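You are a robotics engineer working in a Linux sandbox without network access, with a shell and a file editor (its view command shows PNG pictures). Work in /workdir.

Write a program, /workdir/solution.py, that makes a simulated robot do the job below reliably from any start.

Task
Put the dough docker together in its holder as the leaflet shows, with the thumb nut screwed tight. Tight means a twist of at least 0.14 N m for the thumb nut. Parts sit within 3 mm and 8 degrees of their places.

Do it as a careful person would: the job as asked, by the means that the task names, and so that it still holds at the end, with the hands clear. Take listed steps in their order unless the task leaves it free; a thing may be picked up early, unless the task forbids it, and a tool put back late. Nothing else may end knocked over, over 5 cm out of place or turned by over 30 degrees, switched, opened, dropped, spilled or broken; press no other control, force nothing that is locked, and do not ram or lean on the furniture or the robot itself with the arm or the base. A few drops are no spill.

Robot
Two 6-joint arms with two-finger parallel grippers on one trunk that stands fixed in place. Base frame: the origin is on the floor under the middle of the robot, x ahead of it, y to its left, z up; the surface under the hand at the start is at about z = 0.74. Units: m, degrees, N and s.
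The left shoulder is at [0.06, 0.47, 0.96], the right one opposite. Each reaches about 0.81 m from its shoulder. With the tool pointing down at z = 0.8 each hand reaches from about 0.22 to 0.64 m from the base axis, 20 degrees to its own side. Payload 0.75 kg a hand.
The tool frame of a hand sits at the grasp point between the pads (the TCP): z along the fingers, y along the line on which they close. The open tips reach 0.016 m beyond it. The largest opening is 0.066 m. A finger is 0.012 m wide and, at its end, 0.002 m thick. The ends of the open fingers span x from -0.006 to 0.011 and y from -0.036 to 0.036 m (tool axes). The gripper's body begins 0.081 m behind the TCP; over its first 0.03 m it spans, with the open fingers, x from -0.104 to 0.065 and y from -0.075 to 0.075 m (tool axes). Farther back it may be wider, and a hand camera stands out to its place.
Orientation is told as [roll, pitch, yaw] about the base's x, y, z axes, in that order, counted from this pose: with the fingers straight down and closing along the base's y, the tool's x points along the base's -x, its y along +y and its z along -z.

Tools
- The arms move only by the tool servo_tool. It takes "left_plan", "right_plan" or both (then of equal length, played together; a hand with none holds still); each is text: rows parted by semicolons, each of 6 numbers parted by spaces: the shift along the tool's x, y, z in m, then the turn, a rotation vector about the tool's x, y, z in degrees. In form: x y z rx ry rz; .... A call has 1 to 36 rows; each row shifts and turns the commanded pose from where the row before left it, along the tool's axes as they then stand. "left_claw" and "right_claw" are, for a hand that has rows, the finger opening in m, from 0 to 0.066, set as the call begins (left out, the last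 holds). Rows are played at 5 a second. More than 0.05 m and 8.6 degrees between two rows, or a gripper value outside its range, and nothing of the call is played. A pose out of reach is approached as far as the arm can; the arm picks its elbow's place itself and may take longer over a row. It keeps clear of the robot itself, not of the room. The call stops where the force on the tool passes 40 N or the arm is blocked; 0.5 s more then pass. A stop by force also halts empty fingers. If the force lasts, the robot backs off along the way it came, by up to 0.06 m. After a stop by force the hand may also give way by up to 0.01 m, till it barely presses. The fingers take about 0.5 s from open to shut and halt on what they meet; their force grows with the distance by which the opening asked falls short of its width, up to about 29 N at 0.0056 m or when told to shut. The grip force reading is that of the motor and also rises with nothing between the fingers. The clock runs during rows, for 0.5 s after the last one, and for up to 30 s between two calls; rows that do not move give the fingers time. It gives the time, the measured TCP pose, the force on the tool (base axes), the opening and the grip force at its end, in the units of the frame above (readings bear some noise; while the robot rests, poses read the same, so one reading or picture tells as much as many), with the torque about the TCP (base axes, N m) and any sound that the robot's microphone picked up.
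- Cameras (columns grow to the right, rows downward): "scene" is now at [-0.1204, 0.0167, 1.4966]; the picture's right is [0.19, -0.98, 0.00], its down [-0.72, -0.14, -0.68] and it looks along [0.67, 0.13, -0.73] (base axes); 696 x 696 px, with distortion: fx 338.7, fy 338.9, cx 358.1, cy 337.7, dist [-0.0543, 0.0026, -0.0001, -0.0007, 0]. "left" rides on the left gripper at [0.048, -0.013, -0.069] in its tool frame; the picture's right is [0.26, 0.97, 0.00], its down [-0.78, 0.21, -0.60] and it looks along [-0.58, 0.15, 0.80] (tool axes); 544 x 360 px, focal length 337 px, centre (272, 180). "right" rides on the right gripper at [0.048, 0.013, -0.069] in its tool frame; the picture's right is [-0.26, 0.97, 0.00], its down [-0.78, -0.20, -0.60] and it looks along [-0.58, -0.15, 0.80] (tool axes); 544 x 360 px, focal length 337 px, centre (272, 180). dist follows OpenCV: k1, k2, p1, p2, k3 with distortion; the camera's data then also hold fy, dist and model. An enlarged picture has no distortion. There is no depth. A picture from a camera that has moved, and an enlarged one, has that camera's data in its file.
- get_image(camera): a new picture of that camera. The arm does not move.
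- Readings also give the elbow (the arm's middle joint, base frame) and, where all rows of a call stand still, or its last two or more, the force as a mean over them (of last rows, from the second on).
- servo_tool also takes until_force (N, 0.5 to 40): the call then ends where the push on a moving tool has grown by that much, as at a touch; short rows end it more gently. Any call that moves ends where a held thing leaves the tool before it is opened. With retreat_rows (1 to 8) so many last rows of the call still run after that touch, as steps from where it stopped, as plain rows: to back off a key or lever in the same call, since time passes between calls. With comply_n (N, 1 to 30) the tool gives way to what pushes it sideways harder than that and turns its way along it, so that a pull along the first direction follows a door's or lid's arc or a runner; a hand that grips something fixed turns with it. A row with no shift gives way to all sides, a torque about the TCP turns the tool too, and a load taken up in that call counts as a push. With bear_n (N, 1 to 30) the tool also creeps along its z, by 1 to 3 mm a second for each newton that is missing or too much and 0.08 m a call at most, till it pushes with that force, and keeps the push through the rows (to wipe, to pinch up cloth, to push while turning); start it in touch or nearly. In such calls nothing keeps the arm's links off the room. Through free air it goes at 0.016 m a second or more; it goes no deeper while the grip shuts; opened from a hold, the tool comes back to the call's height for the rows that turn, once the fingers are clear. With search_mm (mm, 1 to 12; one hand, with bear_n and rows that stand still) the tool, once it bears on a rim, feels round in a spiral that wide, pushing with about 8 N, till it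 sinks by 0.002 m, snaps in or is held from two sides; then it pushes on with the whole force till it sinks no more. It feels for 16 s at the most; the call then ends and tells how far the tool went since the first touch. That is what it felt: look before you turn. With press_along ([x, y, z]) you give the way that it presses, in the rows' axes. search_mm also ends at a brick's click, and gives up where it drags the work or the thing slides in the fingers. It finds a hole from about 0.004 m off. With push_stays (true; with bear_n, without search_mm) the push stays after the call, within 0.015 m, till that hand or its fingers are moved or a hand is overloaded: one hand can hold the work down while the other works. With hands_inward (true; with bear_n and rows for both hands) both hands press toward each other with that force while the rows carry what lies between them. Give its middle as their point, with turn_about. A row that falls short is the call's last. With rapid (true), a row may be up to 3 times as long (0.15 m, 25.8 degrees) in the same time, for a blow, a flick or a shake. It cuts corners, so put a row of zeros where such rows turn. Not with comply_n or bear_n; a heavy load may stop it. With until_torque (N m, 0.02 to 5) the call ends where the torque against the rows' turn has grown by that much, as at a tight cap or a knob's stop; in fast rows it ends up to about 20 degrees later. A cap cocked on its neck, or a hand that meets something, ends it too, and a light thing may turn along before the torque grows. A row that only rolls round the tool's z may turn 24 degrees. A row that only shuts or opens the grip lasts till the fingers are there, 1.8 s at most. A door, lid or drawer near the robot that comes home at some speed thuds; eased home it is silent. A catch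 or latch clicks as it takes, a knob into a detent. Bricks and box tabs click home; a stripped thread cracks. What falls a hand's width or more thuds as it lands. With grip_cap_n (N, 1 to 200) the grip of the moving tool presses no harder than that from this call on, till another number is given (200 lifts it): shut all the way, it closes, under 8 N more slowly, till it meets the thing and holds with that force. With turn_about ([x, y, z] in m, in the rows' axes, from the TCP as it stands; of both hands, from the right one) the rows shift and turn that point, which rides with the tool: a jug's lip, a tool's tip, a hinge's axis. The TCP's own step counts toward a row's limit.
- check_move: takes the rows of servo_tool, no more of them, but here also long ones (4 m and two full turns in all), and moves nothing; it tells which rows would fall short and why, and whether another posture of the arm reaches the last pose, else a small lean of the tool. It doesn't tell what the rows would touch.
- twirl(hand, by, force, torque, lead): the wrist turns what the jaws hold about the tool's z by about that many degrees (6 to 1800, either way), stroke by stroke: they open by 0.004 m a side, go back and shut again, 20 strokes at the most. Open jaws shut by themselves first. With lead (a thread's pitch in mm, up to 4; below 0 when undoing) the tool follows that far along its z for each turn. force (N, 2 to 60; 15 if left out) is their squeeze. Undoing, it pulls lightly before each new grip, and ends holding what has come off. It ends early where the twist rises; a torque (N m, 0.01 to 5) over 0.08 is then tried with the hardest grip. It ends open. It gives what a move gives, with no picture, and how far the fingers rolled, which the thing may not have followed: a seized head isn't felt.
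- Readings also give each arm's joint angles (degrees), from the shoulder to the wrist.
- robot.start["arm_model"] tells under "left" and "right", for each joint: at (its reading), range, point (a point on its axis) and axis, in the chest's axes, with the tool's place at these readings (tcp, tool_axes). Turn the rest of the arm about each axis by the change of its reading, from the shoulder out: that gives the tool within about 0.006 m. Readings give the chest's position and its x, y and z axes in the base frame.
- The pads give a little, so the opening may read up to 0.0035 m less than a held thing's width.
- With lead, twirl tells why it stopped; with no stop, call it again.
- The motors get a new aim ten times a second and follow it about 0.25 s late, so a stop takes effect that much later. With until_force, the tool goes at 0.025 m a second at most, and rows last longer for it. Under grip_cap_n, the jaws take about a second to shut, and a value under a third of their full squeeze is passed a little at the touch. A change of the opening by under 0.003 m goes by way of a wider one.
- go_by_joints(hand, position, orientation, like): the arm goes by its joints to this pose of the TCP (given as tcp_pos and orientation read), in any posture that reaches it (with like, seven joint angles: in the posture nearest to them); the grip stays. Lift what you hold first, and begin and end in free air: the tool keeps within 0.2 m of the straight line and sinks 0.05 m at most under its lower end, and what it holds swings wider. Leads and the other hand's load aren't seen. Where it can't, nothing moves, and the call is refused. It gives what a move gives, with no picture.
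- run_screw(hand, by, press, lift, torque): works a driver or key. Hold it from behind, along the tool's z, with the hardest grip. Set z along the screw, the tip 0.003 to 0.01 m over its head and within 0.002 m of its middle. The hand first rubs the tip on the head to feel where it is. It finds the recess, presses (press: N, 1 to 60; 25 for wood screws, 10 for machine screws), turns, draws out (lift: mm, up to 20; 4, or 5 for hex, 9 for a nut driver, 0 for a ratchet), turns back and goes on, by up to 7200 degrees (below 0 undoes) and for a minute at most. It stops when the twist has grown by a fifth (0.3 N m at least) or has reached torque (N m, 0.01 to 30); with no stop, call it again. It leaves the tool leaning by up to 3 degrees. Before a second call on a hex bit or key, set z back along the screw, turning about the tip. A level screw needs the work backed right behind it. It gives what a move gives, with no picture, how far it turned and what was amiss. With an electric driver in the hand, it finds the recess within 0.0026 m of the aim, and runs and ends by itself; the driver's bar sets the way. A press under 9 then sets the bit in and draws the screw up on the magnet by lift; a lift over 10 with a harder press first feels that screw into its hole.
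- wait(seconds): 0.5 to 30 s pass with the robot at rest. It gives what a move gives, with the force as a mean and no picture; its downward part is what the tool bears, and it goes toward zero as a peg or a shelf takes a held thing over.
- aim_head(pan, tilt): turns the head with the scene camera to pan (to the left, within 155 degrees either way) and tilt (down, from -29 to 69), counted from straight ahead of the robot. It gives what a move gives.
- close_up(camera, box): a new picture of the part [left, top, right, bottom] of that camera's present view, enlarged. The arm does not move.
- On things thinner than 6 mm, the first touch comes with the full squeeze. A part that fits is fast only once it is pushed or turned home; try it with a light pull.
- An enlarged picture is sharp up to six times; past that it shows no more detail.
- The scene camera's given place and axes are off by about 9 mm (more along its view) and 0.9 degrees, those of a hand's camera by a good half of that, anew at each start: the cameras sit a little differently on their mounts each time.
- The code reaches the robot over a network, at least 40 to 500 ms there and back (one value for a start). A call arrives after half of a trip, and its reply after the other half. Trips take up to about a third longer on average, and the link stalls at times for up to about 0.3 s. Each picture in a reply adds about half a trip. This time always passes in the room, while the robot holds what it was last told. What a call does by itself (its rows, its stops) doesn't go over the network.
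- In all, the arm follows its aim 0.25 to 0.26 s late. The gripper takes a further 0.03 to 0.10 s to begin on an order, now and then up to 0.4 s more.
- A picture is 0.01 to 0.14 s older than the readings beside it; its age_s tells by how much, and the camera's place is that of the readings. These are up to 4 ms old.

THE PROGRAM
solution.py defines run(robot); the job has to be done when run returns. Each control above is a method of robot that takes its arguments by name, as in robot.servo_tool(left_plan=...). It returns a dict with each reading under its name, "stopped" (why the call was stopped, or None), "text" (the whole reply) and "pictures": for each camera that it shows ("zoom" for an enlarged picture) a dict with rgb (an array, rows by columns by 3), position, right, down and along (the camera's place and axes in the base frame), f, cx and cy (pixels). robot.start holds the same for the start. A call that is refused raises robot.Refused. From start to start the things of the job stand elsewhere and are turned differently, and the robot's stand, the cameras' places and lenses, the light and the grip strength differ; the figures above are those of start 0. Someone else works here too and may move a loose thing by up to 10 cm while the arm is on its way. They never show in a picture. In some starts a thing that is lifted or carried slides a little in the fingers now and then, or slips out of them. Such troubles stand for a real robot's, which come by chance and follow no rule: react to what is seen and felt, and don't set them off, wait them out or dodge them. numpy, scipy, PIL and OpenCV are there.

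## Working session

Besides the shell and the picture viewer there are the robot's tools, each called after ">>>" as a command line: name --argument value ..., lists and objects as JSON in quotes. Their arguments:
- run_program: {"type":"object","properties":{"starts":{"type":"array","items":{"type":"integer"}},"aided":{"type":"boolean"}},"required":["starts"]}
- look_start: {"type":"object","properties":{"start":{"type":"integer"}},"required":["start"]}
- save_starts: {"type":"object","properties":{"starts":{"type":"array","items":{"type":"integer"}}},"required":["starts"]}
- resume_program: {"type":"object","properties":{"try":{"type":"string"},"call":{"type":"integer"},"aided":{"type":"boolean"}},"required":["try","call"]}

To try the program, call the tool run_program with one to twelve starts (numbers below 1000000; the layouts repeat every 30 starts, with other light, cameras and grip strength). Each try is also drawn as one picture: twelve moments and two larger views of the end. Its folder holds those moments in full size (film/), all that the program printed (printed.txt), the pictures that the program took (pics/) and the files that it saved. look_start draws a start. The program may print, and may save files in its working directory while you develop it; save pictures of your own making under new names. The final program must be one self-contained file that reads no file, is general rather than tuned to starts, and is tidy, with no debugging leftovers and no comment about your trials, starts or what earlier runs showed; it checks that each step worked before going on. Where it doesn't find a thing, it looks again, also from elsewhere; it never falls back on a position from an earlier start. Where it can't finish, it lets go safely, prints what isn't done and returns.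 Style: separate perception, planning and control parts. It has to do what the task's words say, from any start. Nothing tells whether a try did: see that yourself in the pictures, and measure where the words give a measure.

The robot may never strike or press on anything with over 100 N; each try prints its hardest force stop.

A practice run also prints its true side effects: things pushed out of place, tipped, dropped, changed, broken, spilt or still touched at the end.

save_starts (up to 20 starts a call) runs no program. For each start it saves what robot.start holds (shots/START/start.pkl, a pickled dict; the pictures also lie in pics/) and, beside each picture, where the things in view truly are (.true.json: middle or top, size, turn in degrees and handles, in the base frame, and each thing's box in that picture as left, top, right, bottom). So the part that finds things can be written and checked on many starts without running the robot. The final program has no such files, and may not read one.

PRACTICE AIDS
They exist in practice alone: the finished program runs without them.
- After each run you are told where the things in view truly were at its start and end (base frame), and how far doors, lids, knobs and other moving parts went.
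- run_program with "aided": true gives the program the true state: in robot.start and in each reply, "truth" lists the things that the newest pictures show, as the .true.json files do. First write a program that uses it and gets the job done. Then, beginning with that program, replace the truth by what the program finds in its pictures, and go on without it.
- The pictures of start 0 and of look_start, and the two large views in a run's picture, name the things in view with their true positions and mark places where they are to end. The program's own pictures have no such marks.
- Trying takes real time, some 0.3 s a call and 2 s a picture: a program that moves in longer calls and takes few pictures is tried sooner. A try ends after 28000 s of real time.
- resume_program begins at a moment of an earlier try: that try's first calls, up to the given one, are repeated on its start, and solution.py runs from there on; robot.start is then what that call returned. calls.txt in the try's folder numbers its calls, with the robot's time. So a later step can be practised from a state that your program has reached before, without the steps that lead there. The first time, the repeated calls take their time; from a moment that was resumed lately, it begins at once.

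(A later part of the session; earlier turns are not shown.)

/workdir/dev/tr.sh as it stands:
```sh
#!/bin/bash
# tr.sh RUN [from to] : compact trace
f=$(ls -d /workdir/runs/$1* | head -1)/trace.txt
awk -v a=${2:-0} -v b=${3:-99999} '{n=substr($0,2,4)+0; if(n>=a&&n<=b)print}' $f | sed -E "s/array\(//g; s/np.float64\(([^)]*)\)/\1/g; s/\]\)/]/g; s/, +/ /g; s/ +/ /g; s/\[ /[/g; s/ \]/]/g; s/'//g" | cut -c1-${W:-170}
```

```bash
cd /workdir; cat dev/replay.py dev/truths.py dev/pics.py; W=200 dev/tr.sh 020_start7 0 140 | grep -v miss
```

```text
"""replay.py RUN [from to] : run the run's own solution (or --new: the present one) on the recorded replies, drawing fits."""
import sys,pickle,os,glob
args=[a for a in sys.argv[1:] if not a.startswith('--')]
run_dir=sorted(glob.glob('/workdir/runs/%s*'%args[0]))[0]
lo,hi=(int(args[1]),int(args[2])) if len(args)>2 else (0,10**9)
src='/workdir/solution.py' if '--new' in sys.argv else run_dir+'/solution.py'
exec(compile(open(src).read(),src,'exec'))
exec(open('/workdir/dev/drawing.py').read())
class Done(BaseException): pass
class Player:
    class Refused(Exception): pass
    def __init__(s):
        s.it=replies(run_dir); s.start=next(s.it)[2]; _T['truth']=s.start.get('truth',[])
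    def __getattr__(s,name):
        def call(**k):
            e=next(s.it,None); _T['n']+=1
            if e is None or _T['n']>hi: raise Done
            if e[0]!=name: print('DIVERGED at',_T['n'],name,'vs',e[0]); raise Done
            if isinstance(e[2],str): raise s.Refused(e[2])
            _T['t']=e[2].get('time',_T['t'])
            if e[2].get('truth'): _T['truth']=e[2]['truth']
            return e[2]
        return call
ims=[];SIZE=int(os.environ.get('SIZE',260));TAG=os.environ.get('TAG','')
def show(tag,view,shape,pose,hidden=None,text='',whole=False):
    if lo<=_T['n']<=hi and TAG in tag:
        crop=(view.size/2,view.size.max()) if whole or os.environ.get('WHOLE') else None
        try: im=draw(view,shape,pose,crop=crop,hidden=hidden,size=SIZE)
        except Exception as x: im=cv2.resize(view.rgb[...,::-1].copy(),(SIZE,SIZE))
        ims.append(label(label(im,'%d %s'%(_T['n'],tag)),text,1))
_note=note
def note(*a):
    if lo<=_T['n']<=hi and '--quiet' not in sys.argv: _note(*a)
_T['out']=sys.stdout
if os.environ.get('HOOK'): exec(open(os.environ['HOOK']).read())
try: _run(Player())
except Done: pass
finally:
    if ims: sheet(ims[-int(os.environ.get('MAX',30)):],int(os.environ.get('COLS',6)))
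"""truths.py RUN name-part lo hi: true pose of a thing whenever it changes"""
import sys,pickle,glob
d=sorted(glob.glob('/workdir/runs/%s*'%sys.argv[1]))[0];lo,hi=int(sys.argv[3]),int(sys.argv[4]);f=open(d+'/replies.pkl','rb');last={}
for n in range(hi+1):
    try: name,a,r=pickle.load(f)
    except EOFError: break
    if n<lo or isinstance(r,str): continue
    for t in r.get('truth') or []:
        if any(w in t['name'] for w in sys.argv[2].split(',')):
            s=str({k:v for k,v in t.items() if k not in('box','size','name')})
            if last.get(t['name'])!=s: print(n,t['name'],s)
            last[t['name']]=s
"""pics.py RUN calls... : sheet of the pictures of these calls"""
import sys,glob,pickle,cv2,os,numpy as np
MM=.001;exec(open('/workdir/dev/drawing.py').read())
d=sorted(glob.glob('/workdir/runs/%s*'%sys.argv[1]))[0];want=[int(a) for a in sys.argv[2:]];W=int(os.environ.get('SIZE',500));ims=[]
for n,(name,a,r) in enumerate(replies(d)):
    if n>max(want): break
    if n in want and not isinstance(r,str):
        for c,p in r['pictures'].items():
            im=p['rgb'][...,::-1].copy();k=min(W/im.shape[1],W*2/3/im.shape[0]);im=cv2.resize(im,None,fx=k,fy=k,interpolation=cv2.INTER_AREA if k<1 else cv2.INTER_CUBIC)
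            o=np.zeros((W*2//3+1,W,3),np.uint8);o[:im.shape[0],:im.shape[1]]=im;ims.append(label(o,'%d %s'%(n,c)))
sheet(ims,min(int(os.environ.get('COLS',3)),len(ims)))
[8 14.3] holder (0.89 [470.7 28. 758.9])
[11 17.4] anchor 0.93 0.97
[13 23.7] holder by hand 0.62 ([441.2 -1.2 742.3] [0. 2.9])
[15 28.9] holder by hand 0.81 ([438.7 -1.6 740.9] [5.7 4.6])
[15 28.9] holder [465.3 19.7 740.] -89.5 leaflet [679.6 15.1 740.] 4.9
[23 37.5] + thumb nut [370.3 -251.2 750.]
[23 37.5] + wheel spacer [323.7 -199.1 744.9]
[23 37.5] + wheel spacer [394.8 -71.9 744.9]
[23 37.5] + wheel spacer [460. -223. 744.9]
[23 37.5] + pin wheel [346.6 281. 746.]
[23 37.5] + pin wheel [370.9 188.2 746.]
[23 37.5] + end bush [383.9 -195.7 745.5]
[23 37.5] + pin wheel [340.3 89.5 746.]
[23 37.5] + pin wheel [288.8 -12.9 746.]
[23 37.5] + pin wheel [548.7 171.1 746.]
[23 37.5] + wheel spacer [531. -216.1 744.9]
[23 37.5] + end bush [251. -260.9 745.5]
[23 37.5] + wheel spacer [579. -56.6 744.9]
[23 37.5] survey 0 0 1 0
[25 49.6] holder by hand 0.8 ([434.8 33.1 752.5] [3. -2.])
[25 49.6] + pin wheel [539.5 -137.1 746.]
[25 49.6] survey 0 0 0 0
[25 49.6] tidy wheel spacer [531. -216.1 744.9] Relay 0.3 [330. -120.3 744.9]
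[28 60.7] fit wheel spacer 0.01 ([12.7 -8.8 10.] [-0. -0.1] -0.0) {rim: 0.02 bore: 0.0 foot: 0.0 exit: 0.0}
[29 60.7] TROUBLE a wheel spacer is not where it was
[37 67.1] + thumb nut [370.3 -251.2 750.]
[37 67.1] + wheel spacer [323.7 -199.1 744.9]
[37 67.1] + wheel spacer [394.7 -71.9 744.9]
[37 67.1] + wheel spacer [460. -223. 744.9]
[37 67.1] + wheel spacer [475.2 -289.8 744.9]
[37 67.1] + pin wheel [346.6 281. 746.]
[37 67.1] + end bush [383.9 -195.7 745.5]
[37 67.1] + pin wheel [371. 188.2 746.]
[37 67.1] + pin wheel [340.3 89.5 746.]
[37 67.1] + pin wheel [288.8 -12.9 746.]
[37 67.1] + pin wheel [548.7 171.1 746.]
[37 67.1] + end bush [251. -260.9 745.5]
[37 67.1] + wheel spacer [579. -56.6 744.9]
[37 67.1] + pin wheel [539.5 -137.1 746.]
[37 67.1] survey 0 0 0 0
[37 67.1] tidy wheel spacer [579. -56.6 744.9] Drag 1.5 [35. -60.6 0.]
[39 80.1] fit wheel spacer 0.98 ([-10.6 -7.4 3.5] [2.4 -2.] -0.0) {rim: 1.0 bore: 1.0 foot: 1.0 exit: 0.83}
[43 83.8] fit wheel spacer 1.0 ([-0.3 0.3 2.2] [2.5 -2.1] 0.0) {rim: 1.0 bore: 1.0 foot: 1.0 exit: 1.0}
[48 89.5] touch [0.7 0.7 -0.6] [-5.4 -3.4 4.5]
[49 92.9] dragged [-0.6 2.3 0.5] [-6.9 -1.1 5.3]
[51 94.3] fit wheel spacer 1.0 ([-3.7 0.2 2.] [2.2 -2.6] 0.0) {rim: 1.0 bore: 1.0 foot: 1.0 exit: 1.0}
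[52 95.2] tidy pin wheel [539.5 -137.1 746.] Drag 1.1 [20. -34.6 0.]
[54 100.5] fit pin wheel 0.88 ([-8.9 -0.2 7.8] [1.8 -3.3] 12.0) {rim: 0.98 bore: 1.0 pins: 0.81 exit: 0.54}
[56 102.5] fit pin wheel 0.74 ([-0.9 1.2 0.] [5.1 -3.6] 12.1) {rim: 0.84 bore: 0.42 pins: 0.75}
[60 107.1] touch [2.2 -0.2 1.8] [-1.6 -2.1 6.1]
[61 109.5] dragged [0.1 2.6 1.7] [-5.2 -0.2 4.8]
[63 110.9] fit pin wheel 0.87 ([-1.1 0.4 0.7] [4.8 -4.] 11.3) {rim: 0.91 bore: 0.6 pins: 0.89}
[64 112.2] === part 0 end bush [251. -260.9 745.5] right heading 35.0 tilt 30.0 station 250.0 0.0 cost 0.5
[67 118.5] tip 0.47 ([465.5 15.9 928.9] [0.1 -3.8 -4.1] [3.8 -1.5]) {cone: 0.38 flanks: 0.68 face: 0.38}
[69 119.7] tip 0.86 ([454.3 12.3 936.] [-9.7 -3.6 3.] [2.9 -1.2]) {cone: 0.78 flanks: 0.82 face: 0.97}
[71 121.1] tip 0.77 ([453.9 12. 937.6] [-0.4 -0.3 1.6] [3.7 -1.5]) {cone: 0.38 flanks: 0.96 face: 1.0}
[71 121.1] axle [454.4 11.8 937.6] [3.7 -1.5] q [46.8 47.3 49.5 13.8 56. 151.7]
[73 127.7] fit end bush 0.95 ([-21.2 6.3 3.] [0.3 1.4] -0.0) {rim: 1.0 bore: 1.0 exit: 0.55}
[74 127.7] + end bush [229.5 -254.6 745.5]
[74 127.7] TROUBLE a end bush is not where it was
[74 127.7] === part 0 end bush [229.5 -254.6 745.5] right heading 345.0 tilt 30.0 station 250.0 0.0 cost 0.7
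[77 135.9] tip 0.84 ([454. 11.7 937.2] [-0.4 -0.1 -0.4] [3.6 -1.4]) {cone: 0.59 flanks: 0.93 face: 1.0}
[77 135.9] axle [454.4 11.5 937.3] [3.6 -1.4] q [46.9 47.3 50. 13.7 55.7 151.8]
[79 140.9] fit end bush 0.97 ([6.3 1.3 3.5] [0.8 -0.2] 0.0) {rim: 1.0 bore: 1.0 exit: 0.77}
[81 142.7] fit end bush 0.99 ([1.4 -1.6 -0.] [1. -0.4] 0.0) {rim: 1.0 bore: 1.0 exit: 0.93}
[86 149.2] grip end bush 26.9 9.3 [-0.4 -0.4 0.7]
[90 156.1] fit end bush 1.0 ([0.2 -0.8 0.] [3.7 -2.1] 0.0) {rim: 1.0 bore: 1.0 exit: 1.0}
[95 162.2] on tip [-1.1 0.1 -9.] [1.9 0.9 2.1] -0.2
[96 164.2] down [-0.1 -0.5 -71.3] [0.7 0.8 0.8] 26.7
[97 165.6] heard: thud
[98 167.4] === part 1 pin wheel [340.3 89.5 746.] right heading 275.0 tilt 30.0 station 210.5 0.0 cost 0.5
[102 181.9] tip 0.86 ([451.9 9.1 931.2] [-2.5 -2.4 -6.] [3.2 -1.9]) {cone: 0.78 flanks: 0.79 face: 1.0}
[104 183.1] tip 0.85 ([451.8 8.9 930.7] [-0.1 -0.3 -0.5] [2.7 -0.5]) {cone: 0.72 flanks: 0.82 face: 1.0}
[105 183.1] fit end bush 1.0 ([0.7 -0.1 -0.1] [2.6 -0.5] 0.0) {rim: 1.0}
[105 183.1] stack 1 0.1
[105 183.1] axle [452.3 8.8 930.5] [2.5 -0.5] q [54.7 47. 50.7 -14.5 55.5 -150.5]
[108 195.0] fit pin wheel 0.83 ([-8.1 -5.8 0.1] [2.1 -0.8] 5.6) {rim: 0.89 bore: 1.0 pins: 0.74 exit: 0.75}
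[108 195.0] squared 275.0 -0.6
[110 197.3] fit pin wheel 0.81 ([0.6 0.5 0.2] [2.3 -0.8] 5.4) {rim: 0.76 bore: 0.94 pins: 0.82 exit: 0.77}
[114 201.5] eased [0.7 -0.5 1.4] [-0.5 0.0 -1.9]
[115 203.8] grip pin wheel 55.4 9.5 [2.6 2.8 -0.1]
[120 217.7] fit pin wheel 0.79 ([1.5 -0.4 3.6] [3. 1.6] -0.3) {rim: 0.78 bore: 0.94 pins: 0.77 exit: 0.64}
[123 222.0] on tip [-1.4 -0.5 -11.2] [0.3 1.5 1.1] -2.9
[124 224.0] down [-0.1 -0.7 -70.1] [1.0 0.5 1.0] 55.4
[126 227.1] === part 2 wheel spacer [323.7 -199.1 744.9] right heading 115.0 tilt 30.0 station 250.0 0.0 cost 0.5
[130 240.7] tip 0.9 ([452.1 11.5 935.9] [-0.2 2.7 5.4] [2. -1.3]) {cone: 0.81 flanks: 0.89 face: 1.0}
[132 241.9] tip 0.89 ([451.6 11.6 935.8] [-0.4 0.1 -0.2] [2. -1.3]) {cone: 0.81 flanks: 0.86 face: 1.0}
[133 241.9] fit pin wheel 0.73 ([1.2 -0.7 1.5] [-0.3 -0.9] 0.2) {rim: 0.7 pins: 0.74}
[133 241.9] stack 2 -1.5
[133 241.9] axle [452. 11.4 936.7] [1.3 -1.] q [46.9 47.2 49.9 13.9 56.1 151.9]
[136 252.0] fit wheel spacer 0.06 ([16.5 7.4 -5.1] [-0. 0.] 0.0) {rim: 0.11 bore: 0.0 foot: 0.0 exit: 0.0}
[137 252.0] + wheel spacer [427.5 -234.7 744.9]
[137 252.0] TROUBLE a wheel spacer is not where it was
[137 252.0] === part 2 wheel spacer [394.7 -71.9 744.9] right heading 165.0 tilt 30.0 station 250.0 0.0 cost 0.5
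```

```bash
cd /workdir; W=200 dev/tr.sh 020_start7 137 350 | grep -v -E "miss| \+ (pin|end|thumb)"
```

```text
[137 252.0] + wheel spacer [427.5 -234.7 744.9]
[137 252.0] TROUBLE a wheel spacer is not where it was
[137 252.0] === part 2 wheel spacer [394.7 -71.9 744.9] right heading 165.0 tilt 30.0 station 250.0 0.0 cost 0.5
[141 263.3] tip 0.9 ([451.6 11.3 935.9] [-0.3 -0.2 -0.8] [2. -1.3]) {cone: 0.81 flanks: 0.89 face: 1.0}
[142 263.3] fit pin wheel 0.77 ([0.9 -0.7 1.1] [2.9 -3.1] -0.2) {rim: 0.78 bore: 1.0 pins: 0.77}
[142 263.3] stack 2 -1.1
[142 263.3] axle [451.9 11.1 936.5] [1.7 -1.2] q [46.9 47.2 50.3 13.6 55.6 152.7]
[145 275.8] fit wheel spacer 0.92 ([-18. -12.5 -3.8] [1.3 -0.1] -0.0) {rim: 1.0 bore: 1.0 exit: 0.4}
[146 275.8] + wheel spacer [377.2 -84.5 744.9]
[146 275.8] TROUBLE a wheel spacer is not where it was
[146 275.8] === part 2 wheel spacer [377.2 -84.5 744.9] right heading 120.0 tilt 30.0 station 250.0 0.0 cost 0.5
[150 288.3] tip 0.84 ([452. 11.4 935.7] [0.1 0.3 -0.8] [2. -1.3]) {cone: 0.69 flanks: 0.82 face: 1.0}
[151 288.3] fit pin wheel 0.79 ([0.9 -0.6 1.3] [1.8 -1.4] -0.2) {rim: 0.77 pins: 0.79}
[151 288.3] stack 2 -1.3
[151 288.3] axle [452.3 11.3 936.5] [1.7 -1.1] q [47. 47. 50.5 13.7 55.8 151.7]
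[154 298.5] fit wheel spacer 0.95 ([-3.4 4.9 -4.] [2.4 -0.7] -0.0) {rim: 1.0 bore: 1.0 foot: 0.69 exit: 0.83}
[156 300.3] fit wheel spacer 0.94 ([0.5 1. 1.] [3. -0.9] 0.0) {rim: 1.0 bore: 1.0 exit: 0.46}
[159 305.2] grip wheel spacer 19.8 10.4 [-1.5 -2.4 3.8]
[164 317.1] fit wheel spacer 0.97 ([1. 0.5 -3.8] [-0.1 -3.] -0.0) {rim: 1.0 bore: 1.0 exit: 0.77}
[169 323.2] on tip [-1.4 -0.2 -9.3] [0.9 2.1 1.6] 1.3
[170 325.2] down [0.4 -0.5 -71.7] [0.7 1.2 0.7] 19.6
[172 328.4] === part 3 pin wheel [288.8 -12.9 746.] right heading 295.0 tilt 30.0 station 210.5 0.0 cost 0.5
[176 341.3] tip 0.86 ([448.5 9.2 930.3] [-3.7 -2.1 -6.3] [1.8 -0.1]) {cone: 0.91 flanks: 0.75 face: 0.91}
[178 342.5] tip 0.95 ([448.8 8.9 929.5] [0.2 -0.3 -0.7] [1.8 -0.3]) {cone: 0.88 flanks: 0.96 face: 1.0}
[179 342.5] fit wheel spacer 1.0 ([0.1 -0.7 -0.1] [1.7 -0.3] -0.0) {rim: 1.0}
[179 342.5] stack 3 0.1
[179 342.5] axle [449.1 8.9 929.4] [1.7 0.] q [55.2 46.5 51.8 -14.9 55.1 -149.4]
[182 353.5] fit pin wheel 0.92 ([-8.9 -1.3 2.7] [2.3 -1.7] 4.3) {rim: 1.0 bore: 0.94 pins: 0.85 exit: 0.85}
[182 353.5] squared 305.0 0.7
[184 355.5] fit pin wheel 0.8 ([0.3 1.8 0.3] [2. -1.4] 5.6) {rim: 0.78 bore: 1.0 pins: 0.74 exit: 0.85}
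[187 358.7] eased [-1.8 1.9 1.4] [-0.1 -0.8 -1.6]
[188 360.9] grip pin wheel 55.4 10.6 [0.9 1.4 0.3]
[193 374.7] fit pin wheel 0.79 ([1. -0.8 1.7] [3.3 2.3] -0.5) {rim: 0.71 bore: 0.94 pins: 0.81 exit: 0.71}
[196 378.8] on tip [0. 0.1 -6.8] [-1.9 -3.2 0.4] -0.6
[197 380.8] down [2.1 -1.5 -67.8] [2.2 0.3 2.3] 55.4
[199 383.9] === part 4 wheel spacer [475.2 -289.8 744.9] right heading 20.0 tilt 30.0 station 250.0 0.0 cost 0.7
[203 396.9] tip 0.97 ([450.8 11.3 935.] [1.7 2.4 5.6] [1.4 -1.2]) {cone: 0.97 flanks: 0.93 face: 1.0}
[205 398.2] tip 0.9 ([450.4 11.6 934.3] [-0.4 0.2 -0.8] [1.4 -1.1]) {cone: 0.88 flanks: 0.93 face: 0.91}
[206 398.2] fit pin wheel 0.74 ([0.1 0.5 2.9] [2.7 -0.6] -0.7) {rim: 0.6 pins: 0.83}
[206 398.2] stack 4 -2.9
[206 398.2] axle [450.8 11.3 936.] [1.5 -1.4] q [47.1 46.8 50.9 13.8 55.2 152.3]
[208 405.7] fit wheel spacer 0.96 ([-19.2 5.5 3.2] [1.6 -0.] -0.0) {rim: 1.0 bore: 1.0 exit: 0.6}
[209 405.7] + wheel spacer [455.8 -284.5 744.9]
[209 405.7] TROUBLE a wheel spacer is not where it was
[209 405.7] === part 4 wheel spacer [602.7 -127.1 744.9] right heading 250.0 tilt 30.0 station 250.0 0.0 cost 1.2
[212 414.0] tip 0.89 ([450.5 11.6 935.5] [-0.3 0.3 -0.5] [1.6 -1.2]) {cone: 0.78 flanks: 0.89 face: 1.0}
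[213 414.0] fit pin wheel 0.66 ([0.3 0.6 0.9] [3.2 -1.1] -0.7) {rim: 0.69 pins: 0.65}
[213 414.0] stack 4 -0.9
[213 414.0] axle [450.9 11.4 936.1] [1.7 -1.4] q [47.1 47. 50. 13.5 55.8 151.9]
[215 419.0] fit wheel spacer 0.9 ([-3.2 3.2 4.] [1.3 -0.6] -0.0) {rim: 1.0 bore: 1.0 exit: 0.0}
[220 423.7] fit wheel spacer 1.0 ([0.1 -1.1 0.1] [1.8 -2.3] -0.0) {rim: 1.0 bore: 1.0 exit: 1.0}
[225 430.4] grip wheel spacer 20.0 10.1 [-5.1 -2.2 0.7]
[229 436.5] fit wheel spacer 0.98 ([0.8 0.1 0.4] [0.3 -2.6] 0.0) {rim: 1.0 bore: 1.0 exit: 0.85}
[234 442.6] on tip [-1.1 -0.1 -9.2] [0.8 1.1 1.6] -1.0
[235 444.6] down [1.1 -0.6 -68.1] [1.4 1.6 0.9] 19.8
[238 454.1] === part 5 pin wheel [346.6 281. 746.] left heading 260.0 tilt 25.0 station 150.5 0.0 cost 0.2
[242 463.9] tip 0.47 ([458.7 22.8 933.4] [-6.7 3.1 0.4] [-0.7 -1.3]) {cone: 0.56 flanks: 0.36 face: 0.47}
[244 465.2] tip 0.49 ([456.1 23.3 932.9] [-5.8 1.7 -0.1] [-1.8 -1.8]) {cone: 0.47 flanks: 0.54 face: 0.47}
[246 466.5] tip 0.63 ([440.7 17.1 933.5] [-17.6 -6.5 0.5] [0.1 0.1]) {cone: 0.91 flanks: 0.43 face: 0.53}
[247 466.5] fit wheel spacer 0.8 ([-1.3 -5.5 1.6] [1.3 2.5] -0.0) {rim: 1.0 bore: 0.3 foot: 0.77 exit: 0.5}
[247 466.5] stack 5 -1.4
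[247 466.5] axle [441.1 17.8 933.7] [0.9 3.1] q [-51.4 45. 52.3 10.6 59.8 154.8]
[249 472.2] fit pin wheel 0.24 ([-0.8 -9.5 6.3] [-1. -1.2] -12.6) {rim: 0.17 bore: 0.56 pins: 0.15 exit: 0.54}
[250 472.2] TROUBLE a pin wheel is not where it was
[250 472.2] === part 5 pin wheel [371. 188.2 746.] left heading 0.0 tilt 25.0 station 150.5 0.0 cost 0.2
[253 479.6] tip 0.68 ([440.8 18.2 937.3] [-0.3 0.5 3.6] [-1.1 -2.1]) {cone: 0.53 flanks: 0.5 face: 1.0}
[254 479.6] fit wheel spacer 0.2 ([13.2 6. -0.1] [-1.1 -2.1] -0.0) {rim: 0.18 bore: 0.25}
[254 479.6] stack 5 None
[255 479.6] fit pin wheel 0.76 ([-4.6 -10.6 -1.4] [2.1 1.3] 1.9) {rim: 0.87 pins: 0.69}
[255 479.6] stack 4 1.5
[255 479.6] TROUBLE the wheel spacer does not show at its place on the axle
[264 489.4] + wheel spacer [323.7 -199.1 744.9]
[264 489.4] + wheel spacer [475.2 -289.8 744.9]
[264 489.4] + wheel spacer [460. -223. 744.9]
[264 489.4] survey 0 1 0 0
[266 500.4] holder by hand 0.71 ([437.4 27.8 762.4] [1. -0.4])
[266 500.4] survey 0 1 0 0
[269 512.8] holder by hand 0.67 ([450.7 -5.2 751.3] [0.2 1.8])
[269 512.8] survey 0 1 0 0
[272 526.0] holder by hand 0.72 ([438.6 34.3 759.7] [1.2 -2.5])
[272 526.0] survey 0 1 0 0
[274 530.6] holder by hand 0.59 ([434.4 34. 751.5] [1.4 -3.5])
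[274 530.6] survey 0 1 0 0
[277 543.1] holder by hand 0.73 ([451.6 -5.7 753.1] [-0.5 1.9])
[277 543.1] survey 0 1 0 0
[279 547.5] holder by hand 0.74 ([451.4 -8.1 752.7] [-0.2 4.])
[279 547.5] survey 0 1 0 0
[282 560.0] holder by hand 0.6 ([436. 36.2 757.9] [1.9 -2.9])
[282 560.0] + wheel spacer [443.8 -274.5 744.9]
[282 560.0] survey 0 0 0 0
[282 560.0] === part 4 wheel spacer [323.7 -199.1 744.9] right heading 85.0 tilt 30.0 station 250.0 0.0 cost 0.6
[286 572.5] tip 0.88 ([450.4 11.3 935.8] [-0.5 -0. -0.3] [1.4 -1.2]) {cone: 0.72 flanks: 0.93 face: 1.0}
[287 572.5] fit pin wheel 0.76 ([-0.1 0.7 1.] [2.6 -1.9] -0.7) {rim: 0.8 pins: 0.73}
[287 572.5] stack 4 -0.9
[287 572.5] axle [450.7 11.1 936.4] [1.5 -1.6] q [47. 47.1 49.8 13.8 56. 151.7]
[290 582.3] fit wheel spacer 0.12 ([-17.8 -2.6 -19.5] [-0. -0.] 0.0) {rim: 0.04 bore: 0.3}
[291 582.3] + wheel spacer [427.5 -228.9 744.9]
[291 582.3] TROUBLE a wheel spacer is not where it was
[291 582.3] === part 4 wheel spacer [443.8 -274.5 744.9] right heading 345.0 tilt 25.0 station 210.0 0.0 cost 1.3
[294 589.7] tip 0.93 ([447.6 10.3 930.9] [-3.1 -0.7 -5.5] [1.7 -0.3]) {cone: 0.91 flanks: 0.89 face: 1.0}
[296 590.9] tip 0.88 ([447.9 10. 930.5] [0.3 -0.3 -0.3] [1.8 -0.3]) {cone: 0.78 flanks: 0.86 face: 1.0}
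[297 590.9] fit pin wheel 0.81 ([-0.2 0.7 1.6] [3.2 -0.9] -0.9) {rim: 0.83 pins: 0.8}
[297 590.9] stack 4 -1.6
[297 590.9] axle [448.4 9.8 931.4] [2.1 -0.7] q [54.6 50.3 43.5 -11.6 63.7 -151.9]
[300 601.0] fit wheel spacer 0.94 ([14.2 -10.4 2.9] [1. -2.2] 0.0) {rim: 1.0 bore: 1.0 foot: 1.0 exit: 0.42}
[301 601.0] TROUBLE a wheel spacer is not where it was
[309 606.4] + wheel spacer [323.7 -199.1 744.9]
[309 606.4] + wheel spacer [460. -223. 744.9]
[309 606.4] + wheel spacer [475.2 -289.8 744.9]
[309 606.4] survey 0 1 0 0
[311 618.2] holder by hand 0.54 ([429.6 35.5 736.7] [0.7 -1.7])
[311 618.2] + wheel spacer [427.2 -212.2 744.9]
[311 618.2] survey 0 0 0 0
[311 618.2] === part 4 wheel spacer [323.7 -199.1 744.9] right heading 330.0 tilt 30.0 station 250.0 0.0 cost 0.9
[315 630.3] tip 0.83 ([450.4 11.2 936.8] [2. 1.4 5.4] [2.7 -1.3]) {cone: 0.5 flanks: 1.0 face: 1.0}
[317 631.5] tip 0.88 ([450.2 11.5 936.] [-0.2 0.3 -0.8] [1.5 -1.3]) {cone: 0.66 flanks: 1.0 face: 1.0}
[318 631.5] fit pin wheel 0.8 ([0.1 0.5 0.6] [2.9 -1.2] -0.8) {rim: 0.8 pins: 0.81}
[318 631.5] stack 4 -0.6
[318 631.5] axle [450.6 11.1 936.4] [1.6 -1.5] q [47.1 46.3 50.3 13.6 55.8 152.1]
[320 637.9] fit wheel spacer 0.86 ([-13.3 6.2 6.5] [1.7 -0.6] -0.0) {rim: 1.0 bore: 1.0 foot: 0.31 exit: 0.33}
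[323 640.6] fit wheel spacer 0.96 ([0.5 -1.9 -0.6] [1.7 -1.8] -0.0) {rim: 1.0 bore: 1.0 exit: 0.69}
[326 643.8] eased [0.3 -1. -1.6] [4.4 1.5 -0.2]
[327 646.2] grip wheel spacer 20.2 10.0 [1.7 0.6 -0.1]
[331 654.0] fit wheel spacer 0.99 ([0.6 -1.1 0.1] [0.1 -2.1] 0.0) {rim: 1.0 bore: 1.0 exit: 0.92}
[336 660.6] on tip [0.5 -0.2 -9.1] [0.0 -0.1 2.5] -0.1
[337 662.6] down [1.9 -0.3 -69.6] [1.7 -0.9 1.9] 19.8
[340 672.6] === part 5 pin wheel [346.5 281. 746.] left heading 290.0 tilt 25.0 station 90.5 0.0 cost 0.4
[343 679.0] tip 0.8 ([444.8 20.1 940.5] [3.7 2.4 6.7] [3.4 -2.6]) {cone: 0.56 flanks: 0.86 face: 1.0}
[345 680.4] tip 0.8 ([444.3 19.3 941.6] [-0.5 -0.8 1.1] [2.5 1.5]) {cone: 0.59 flanks: 0.82 face: 1.0}
[346 680.4] fit wheel spacer 0.98 ([3.2 -3.3 8.6] [2.5 1.8] -0.0) {rim: 1.0 bore: 0.94}
[346 680.4] stack 5 -8.5
[347 680.4] fit pin wheel 0.73 ([3.7 -4. 1.7] [2. 6.4] 2.8) {rim: 0.77 bore: 0.78 pins: 0.68 exit: 1.0}
[347 680.4] stack 4 -1.6
[347 680.4] TROUBLE the wheel spacer does not show at its place on the axle
```

```bash
cd /workdir; W=200 dev/tr.sh 020_start17 0 230 | grep -v -E "miss| \+ (pin|end|thumb)|survey 0 1" | head -120
```

```text
[8 14.4] holder (0.85 [464.4 12.6 727.4])
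[11 17.8] anchor 0.9 1.0
[13 26.7] holder by hand 0.61 ([463. 10.2 739.4] [1.1 0.6])
[16 40.9] holder by hand 0.76 ([445.6 5. 727.8] [1.5 1.8])
[16 40.9] holder [453. 13.4 740.] -89.9 leaflet [633.5 -133.6 740.] 4.3
[20 47.8] + wheel spacer [358. -192.2 744.9]
[20 47.8] + wheel spacer [277.3 -223.6 744.9]
[20 47.8] + wheel spacer [407.5 -138.3 744.9]
[20 47.8] + wheel spacer [318.4 191. 744.9]
[20 47.8] + wheel spacer [552.9 133.5 744.9]
[20 47.8] survey 0 0 1 0
[22 56.7] holder by hand 0.85 ([463.1 2.2 744.1] [-1.7 1.1])
[22 56.7] survey 0 0 0 0
[22 56.7] tidy pin wheel [524. -101.4 746.] Drag 2.6 [18.1 -67.6 0.]
[25 72.5] fit pin wheel 0.83 ([-5.6 5.5 2.] [2.9 0.1] -7.5) {exit: 0.0 rim: 0.94 bore: 1.0 pins: 0.71}
[30 77.4] fit pin wheel 0.76 ([-3.1 0.9 -0.8] [3.9 1.8] -7.0) {rim: 0.8 bore: 1.0 pins: 0.7}
[35 82.9] touch [2.7 0.2 1.8] [-3.7 -2.6 3.6]
[36 86.3] dragged [1.4 -0.4 2.5] [3.6 3.2 -2.0]
[38 87.8] fit pin wheel 0.81 ([-1.4 1.9 1.] [3.2 0.5] -9.2) {rim: 0.76 bore: 1.0 pins: 0.83}
[39 88.9] === part 0 end bush [357.9 -276.1 745.5] right heading 135.0 tilt 25.0 station 210.0 0.0 cost 0.4
[43 103.8] tip 0.85 ([454.9 12.2 929.8] [1.9 -1.2 -3.2] [2.4 1.6]) {cone: 0.62 face: 1.0 flanks: 0.93}
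[43 103.8] axle [455.6 12.7 929.6] [2.4 1.6] q [54.2 51.9 39.7 -10.9 65.7 -153.1]
[45 109.5] fit end bush 0.94 ([1.3 -2.9 -0.1] [0.5 0.2] 0.0) {exit: 0.45 rim: 1.0 bore: 1.0}
[47 111.2] fit end bush 0.98 ([0.7 1.2 0.7] [0.7 0.2] -0.0) {exit: 0.85 rim: 1.0 bore: 1.0}
[49 113.3] eased [1. -0.1 0.8] [-0.6 -0.6 -3.2]
[50 116.1] grip end bush 26.2 9.3 [-0.1 0.1 -0.1]
[54 124.0] fit end bush 0.98 ([-0.6 0.6 0.1] [3.3 2.] -0.0) {exit: 0.93 rim: 1.0 bore: 0.97}
[59 130.0] on tip [-0.6 -0.6 -9.6] [5.3 7.3 -0.3] -1.6
[60 132.1] down [1. -0.6 -72.] [1.3 0.7 1.6] 26.2
[61 133.5] heard: thud
[62 135.5] === part 1 pin wheel [296. -4.8 746.] right heading 290.0 tilt 25.0 station 210.1 0.0 cost 0.4
[64 137.8] tip 0.64 ([457.9 12.7 929.] [2.3 0. -0.7] [-0.1 0.6]) {cone: 0.66 face: 1.0 flanks: 0.21}
[65 137.8] fit end bush 0.96 ([-5.3 -3.6 0.3] [0.2 0.9] 0.0) {rim: 1.0 bore: 0.75}
[65 137.8] stack 1 -0.1
[65 137.8] axle [458.2 13. 928.9] [1.8 1.9] q [53.7 52. 40.9 -10.7 64.2 -153.6]
[68 149.2] fit pin wheel 0.89 ([0.1 -3.8 -6.4] [1.7 2.3] -14.0) {exit: 1.0 rim: 0.97 bore: 1.0 pins: 0.77}
[68 149.2] squared 286.0 0.0
[71 152.5] fit pin wheel 0.76 ([-1.1 -1.2 1.1] [1.2 2.6] -12.3) {exit: 0.62 rim: 0.78 bore: 0.94 pins: 0.7}
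[73 154.7] eased [0. -0.6 1.1] [2.7 2.8 -1.6]
[74 157.0] grip pin wheel 55.4 9.2 [2.0 3.3 -0.4]
[79 170.9] fit pin wheel 0.72 ([-0.5 0.7 1.4] [3.3 2.3] -1.1) {exit: 1.0 rim: 0.56 bore: 0.94 pins: 0.73}
[84 177.0] on tip [-1.3 -1. -12.7] [1.3 1.5 1.1] -0.5
[85 178.8] down [-0.2 -0.6 -70.6] [-0.5 -0.2 1.2] 55.4
[87 181.9] === part 2 wheel spacer [277.3 -223.6 744.9] right heading 340.0 tilt 25.0 station 210.0 0.0 cost 0.4
[89 183.8] tip 0.85 ([457.9 12.9 927.2] [-0.3 -0.2 -1.8] [3.4 0.2]) {cone: 0.81 face: 0.88 flanks: 0.86}
[90 183.8] fit pin wheel 0.82 ([3.8 -4.2 4.4] [0.3 3.5] 0.9) {rim: 0.72 bore: 0.88 pins: 0.87}
[90 183.8] stack 2 -4.5
[90 183.8] axle [458.5 13.1 929.7] [1.8 2.1] q [53.9 52.7 39.6 -11.2 65.2 -153.2]
[93 194.2] fit wheel spacer 0.91 ([-3. 0.7 0.6] [0.1 0.3] 0.0) {exit: 0.0 rim: 1.0 bore: 1.0}
[95 196.0] fit wheel spacer 0.94 ([1.7 0.7 0.8] [0.7 1.7] -0.0) {exit: 0.54 rim: 1.0 bore: 1.0}
[100 201.1] eased [0.6 -0.6 0.1] [2.7 2.5 -1.7]
[101 203.7] grip wheel spacer 20.3 10.2 [0.1 0.5 -0.3]
[106 216.0] fit wheel spacer 0.97 ([-0.6 0.6 0.1] [1.7 1.3] 0.0) {exit: 0.77 rim: 1.0 bore: 1.0}
[111 222.1] on tip [-2.4 -1.8 -10.4] [-0.3 0.7 1.4] 1.0
[112 223.8] down [-0.7 -0.7 -72.3] [-0.5 -0.8 2.7] 20.3
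[114 227.0] === part 3 pin wheel [283.4 120.2 746.] right heading 290.0 tilt 30.0 station 210.1 0.0 cost 0.4
[116 229.8] tip 0.84 ([458.7 12.4 927.9] [0.1 -0.7 -1.7] [1.8 -1.1]) {cone: 0.53 face: 1.0 flanks: 1.0}
[117 229.8] fit wheel spacer 0.0 None {}
[117 229.8] stack 3 None
[118 229.8] fit pin wheel 0.86 ([-0.5 -7.1 2.2] [1.1 3.1] 0.6) {rim: 0.85 bore: 0.85 pins: 0.87}
[118 229.8] stack 2 -2.1
[118 229.8] TROUBLE the wheel spacer does not show at its place on the axle
[123 239.8] + wheel spacer [358. -192.2 744.9]
[123 239.8] + wheel spacer [407.4 -138.3 744.9]
[123 239.8] + wheel spacer [318.4 191. 744.9]
[123 239.8] + wheel spacer [552.9 133.5 744.9]
[125 249.0] holder by hand 0.57 ([443.9 23.8 722.5] [0.2 -2.7])
[128 264.1] holder by hand 0.64 ([459.5 11.5 730.4] [-0.8 0.1])
[131 277.3] holder by hand 0.74 ([450.4 8.4 719.2] [2.7 1.3])
[133 282.7] holder by hand 0.54 ([449.5 8.8 730.2] [2. 1.4])
[135 287.0] holder by hand 0.65 ([450.7 10.6 729.6] [2.6 0.3])
[137 291.8] holder by hand 0.74 ([452. 6.5 725.1] [3.2 0.2])
[139 295.9] holder by hand 0.86 ([450.2 9.7 733.5] [2.2 0.4])
[141 300.6] holder by hand 0.78 ([445.9 29.6 726.5] [1. -1.2])
[141 300.6] === part 2 wheel spacer [358. -192.2 744.9] right heading 130.0 tilt 30.0 station 250.0 0.0 cost 0.4
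[144 311.3] tip 0.98 ([457. 13.2 928.2] [-1.6 0. -1.5] [-0.1 2.8]) {cone: 0.97 face: 1.0}
[145 311.3] fit pin wheel 0.91 ([-6.1 2.7 3.5] [0.9 3.7] 1.6) {rim: 0.81 pins: 0.97}
[145 311.3] stack 2 -3.5
[145 311.3] axle [457.5 13.4 930.1] [2.4 1.9] q [46.7 48.5 48.7 13.7 55.9 151.6]
[148 321.7] fit wheel spacer 0.0 None {}
[149 321.7] + wheel spacer [303.8 -263.1 744.9]
[149 321.7] TROUBLE a wheel spacer is not where it was
[153 328.5] + wheel spacer [303.2 -259.8 744.9]
[153 328.5] + wheel spacer [318.4 191. 744.9]
[153 328.5] + wheel spacer [407.4 -138.3 744.9]
[153 328.5] + wheel spacer [552.9 133.5 744.9]
[155 338.3] holder by hand 0.88 ([461. 6. 741.8] [-3.3 0.6])
[158 351.4] holder by hand 0.53 ([450.6 8.4 727.2] [2.1 1.5])
[160 356.1] holder by hand 0.61 ([444.1 24.5 725.] [0.6 -1.5])
[162 361.0] holder by hand 0.67 ([449.7 10.6 729.6] [1.7 1.9])
[164 365.9] holder by hand 0.59 ([448.7 11.5 720.3] [2.8 3.4])
[166 370.1] holder by hand 0.55 ([451.5 6.2 727.4] [2.3 1.])
[168 374.5] holder by hand 0.65 ([448.9 7.1 749.7] [0.3 -1.])
[170 378.9] holder by hand 0.55 ([452.8 7.1 731.1] [2. 0.8])
[170 378.9] === part 2 wheel spacer [303.2 -259.8 744.9] right heading 70.0 tilt 30.0 station 250.0 0.0 cost 0.4
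[173 389.1] tip 0.96 ([456.7 13.3 928.2] [-0.8 -0.1 -1.9] [2.7 1.7]) {cone: 0.94 face: 0.94 flanks: 1.0}
[174 389.1] fit pin wheel 0.85 ([0.2 -0.1 2.7] [3.7 3.2] 1.5) {rim: 0.85 pins: 0.85}
[174 389.1] stack 2 -2.7
[174 389.1] axle [457.4 13.7 929.6] [2.7 1.9] q [46.8 48.6 48. 13.5 56.3 152.1]
[176 397.3] fit wheel spacer 0.91 ([1.4 -1.1 2.8] [0.1 0.3] 0.0) {exit: 0.0 rim: 1.0 bore: 1.0}
[179 400.1] fit wheel spacer 0.98 ([0.8 0.9 0.7] [0.2 1.6] 0.0) {exit: 0.85 rim: 1.0 bore: 1.0}
[183 404.2] eased [1.3 1.7 0.6] [-1.9 -3.2 -0.2]
[184 406.8] grip wheel spacer 20.3 9.9 [-1.9 -1.1 1.7]
[188 416.9] fit wheel spacer 0.9 ([-0.7 0.2 -0.1] [2.8 0.8] 0.0) {exit: 0.38 rim: 1.0 bore: 0.97}
[190 419.8] on tip [-0.3 0.4 -8.3] [-0.1 0.2 0.2] 1.8
[191 422.3] down [-0.7 0.8 -69.6] [-0.8 -0.2 3.1] 20.2
[197 431.9] + wheel spacer [407.4 -138.3 744.9]
[197 431.9] + wheel spacer [318.4 191. 744.9]
[197 431.9] + wheel spacer [552.9 133.5 744.9]
[202 455.0] holder by hand 0.63 ([444.7 25.7 740.1] [3.3 0.4])
[204 461.3] holder by hand 0.76 ([449.6 11.2 736.1] [1.7 0.2])
[206 466.5] holder by hand 0.69 ([446.6 11. 730.9] [1.8 1.3])
[208 472.0] holder by hand 0.73 ([452.1 12.1 731.] [1.4 1.7])
[210 476.2] holder by hand 0.69 ([450.6 9.4 731.3] [1.7 2.3])
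[212 480.6] holder by hand 0.67 ([450.6 12.1 730.8] [1.8 1.4])
[214 485.0] holder by hand 0.65 ([450.7 8.9 729.] [2. 1.7])
[215 492.2] === part 3 pin wheel [413.4 158.5 746.] left heading 0.0 tilt 25.0 station 150.1 0.0 cost 0.2
[219 502.0] tip 0.9 ([446.8 8.5 938.5] [-6.1 -4.9 5.5] [-3.5 0.6]) {cone: 0.78 face: 1.0 flanks: 0.93}
[221 503.3] tip 0.87 ([447.6 8. 939.8] [0.7 -0.5 1.3] [-3.7 0.5]) {cone: 0.84 face: 0.84 flanks: 0.93}
[222 503.3] fit wheel spacer 0.92 ([-0. 0. 10.1] [-0.9 1.2] 0.0) {foot: 0.79 rim: 0.96}
```

```bash
cd /workdir; SIZE=300 COLS=5 TAG=tip python3 dev/replay.py 020_start7 236 350 --quiet; ls -la /tmp/a.png
```

```text
Not done, as the wheel spacer does not show at its place on the axle. Still to do: put on the wheel spacer, pin wheel, wheel spacer, pin wheel, wheel spacer, pin wheel, wheel spacer, pin wheel, end bush, thumb nut; tighten the thumb nut.
-rw-r--r-- 1 agent agent 1198394 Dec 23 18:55 /tmp/a.png
```

View /tmp/a.png

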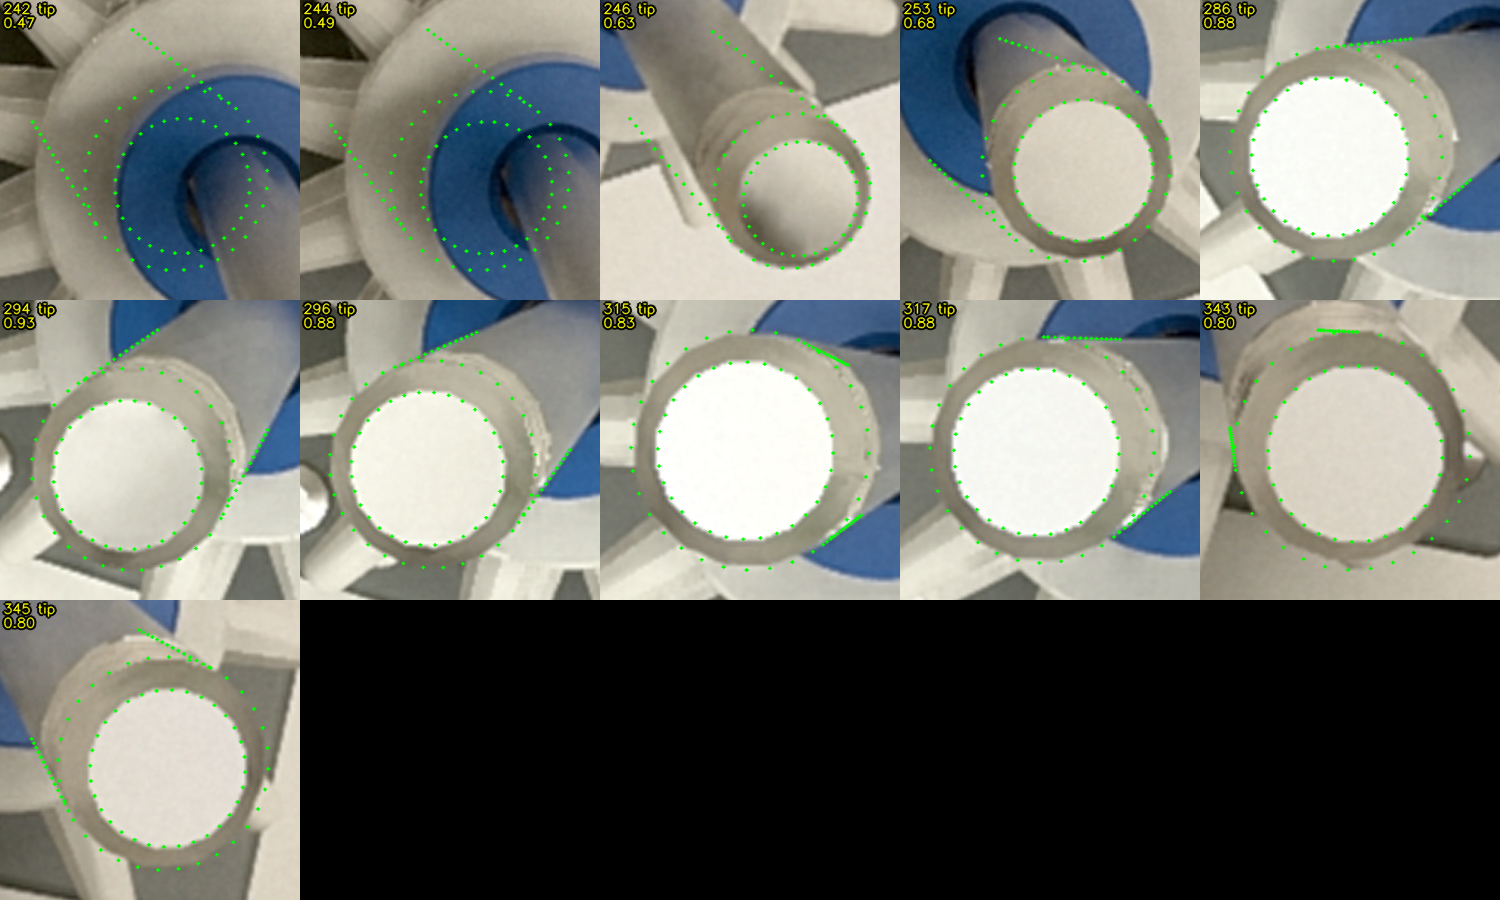

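```bash
cd /workdir; python3 dev/pics.py 020_start7 136 137 249 250 290 291
```

```text
(no output)
```

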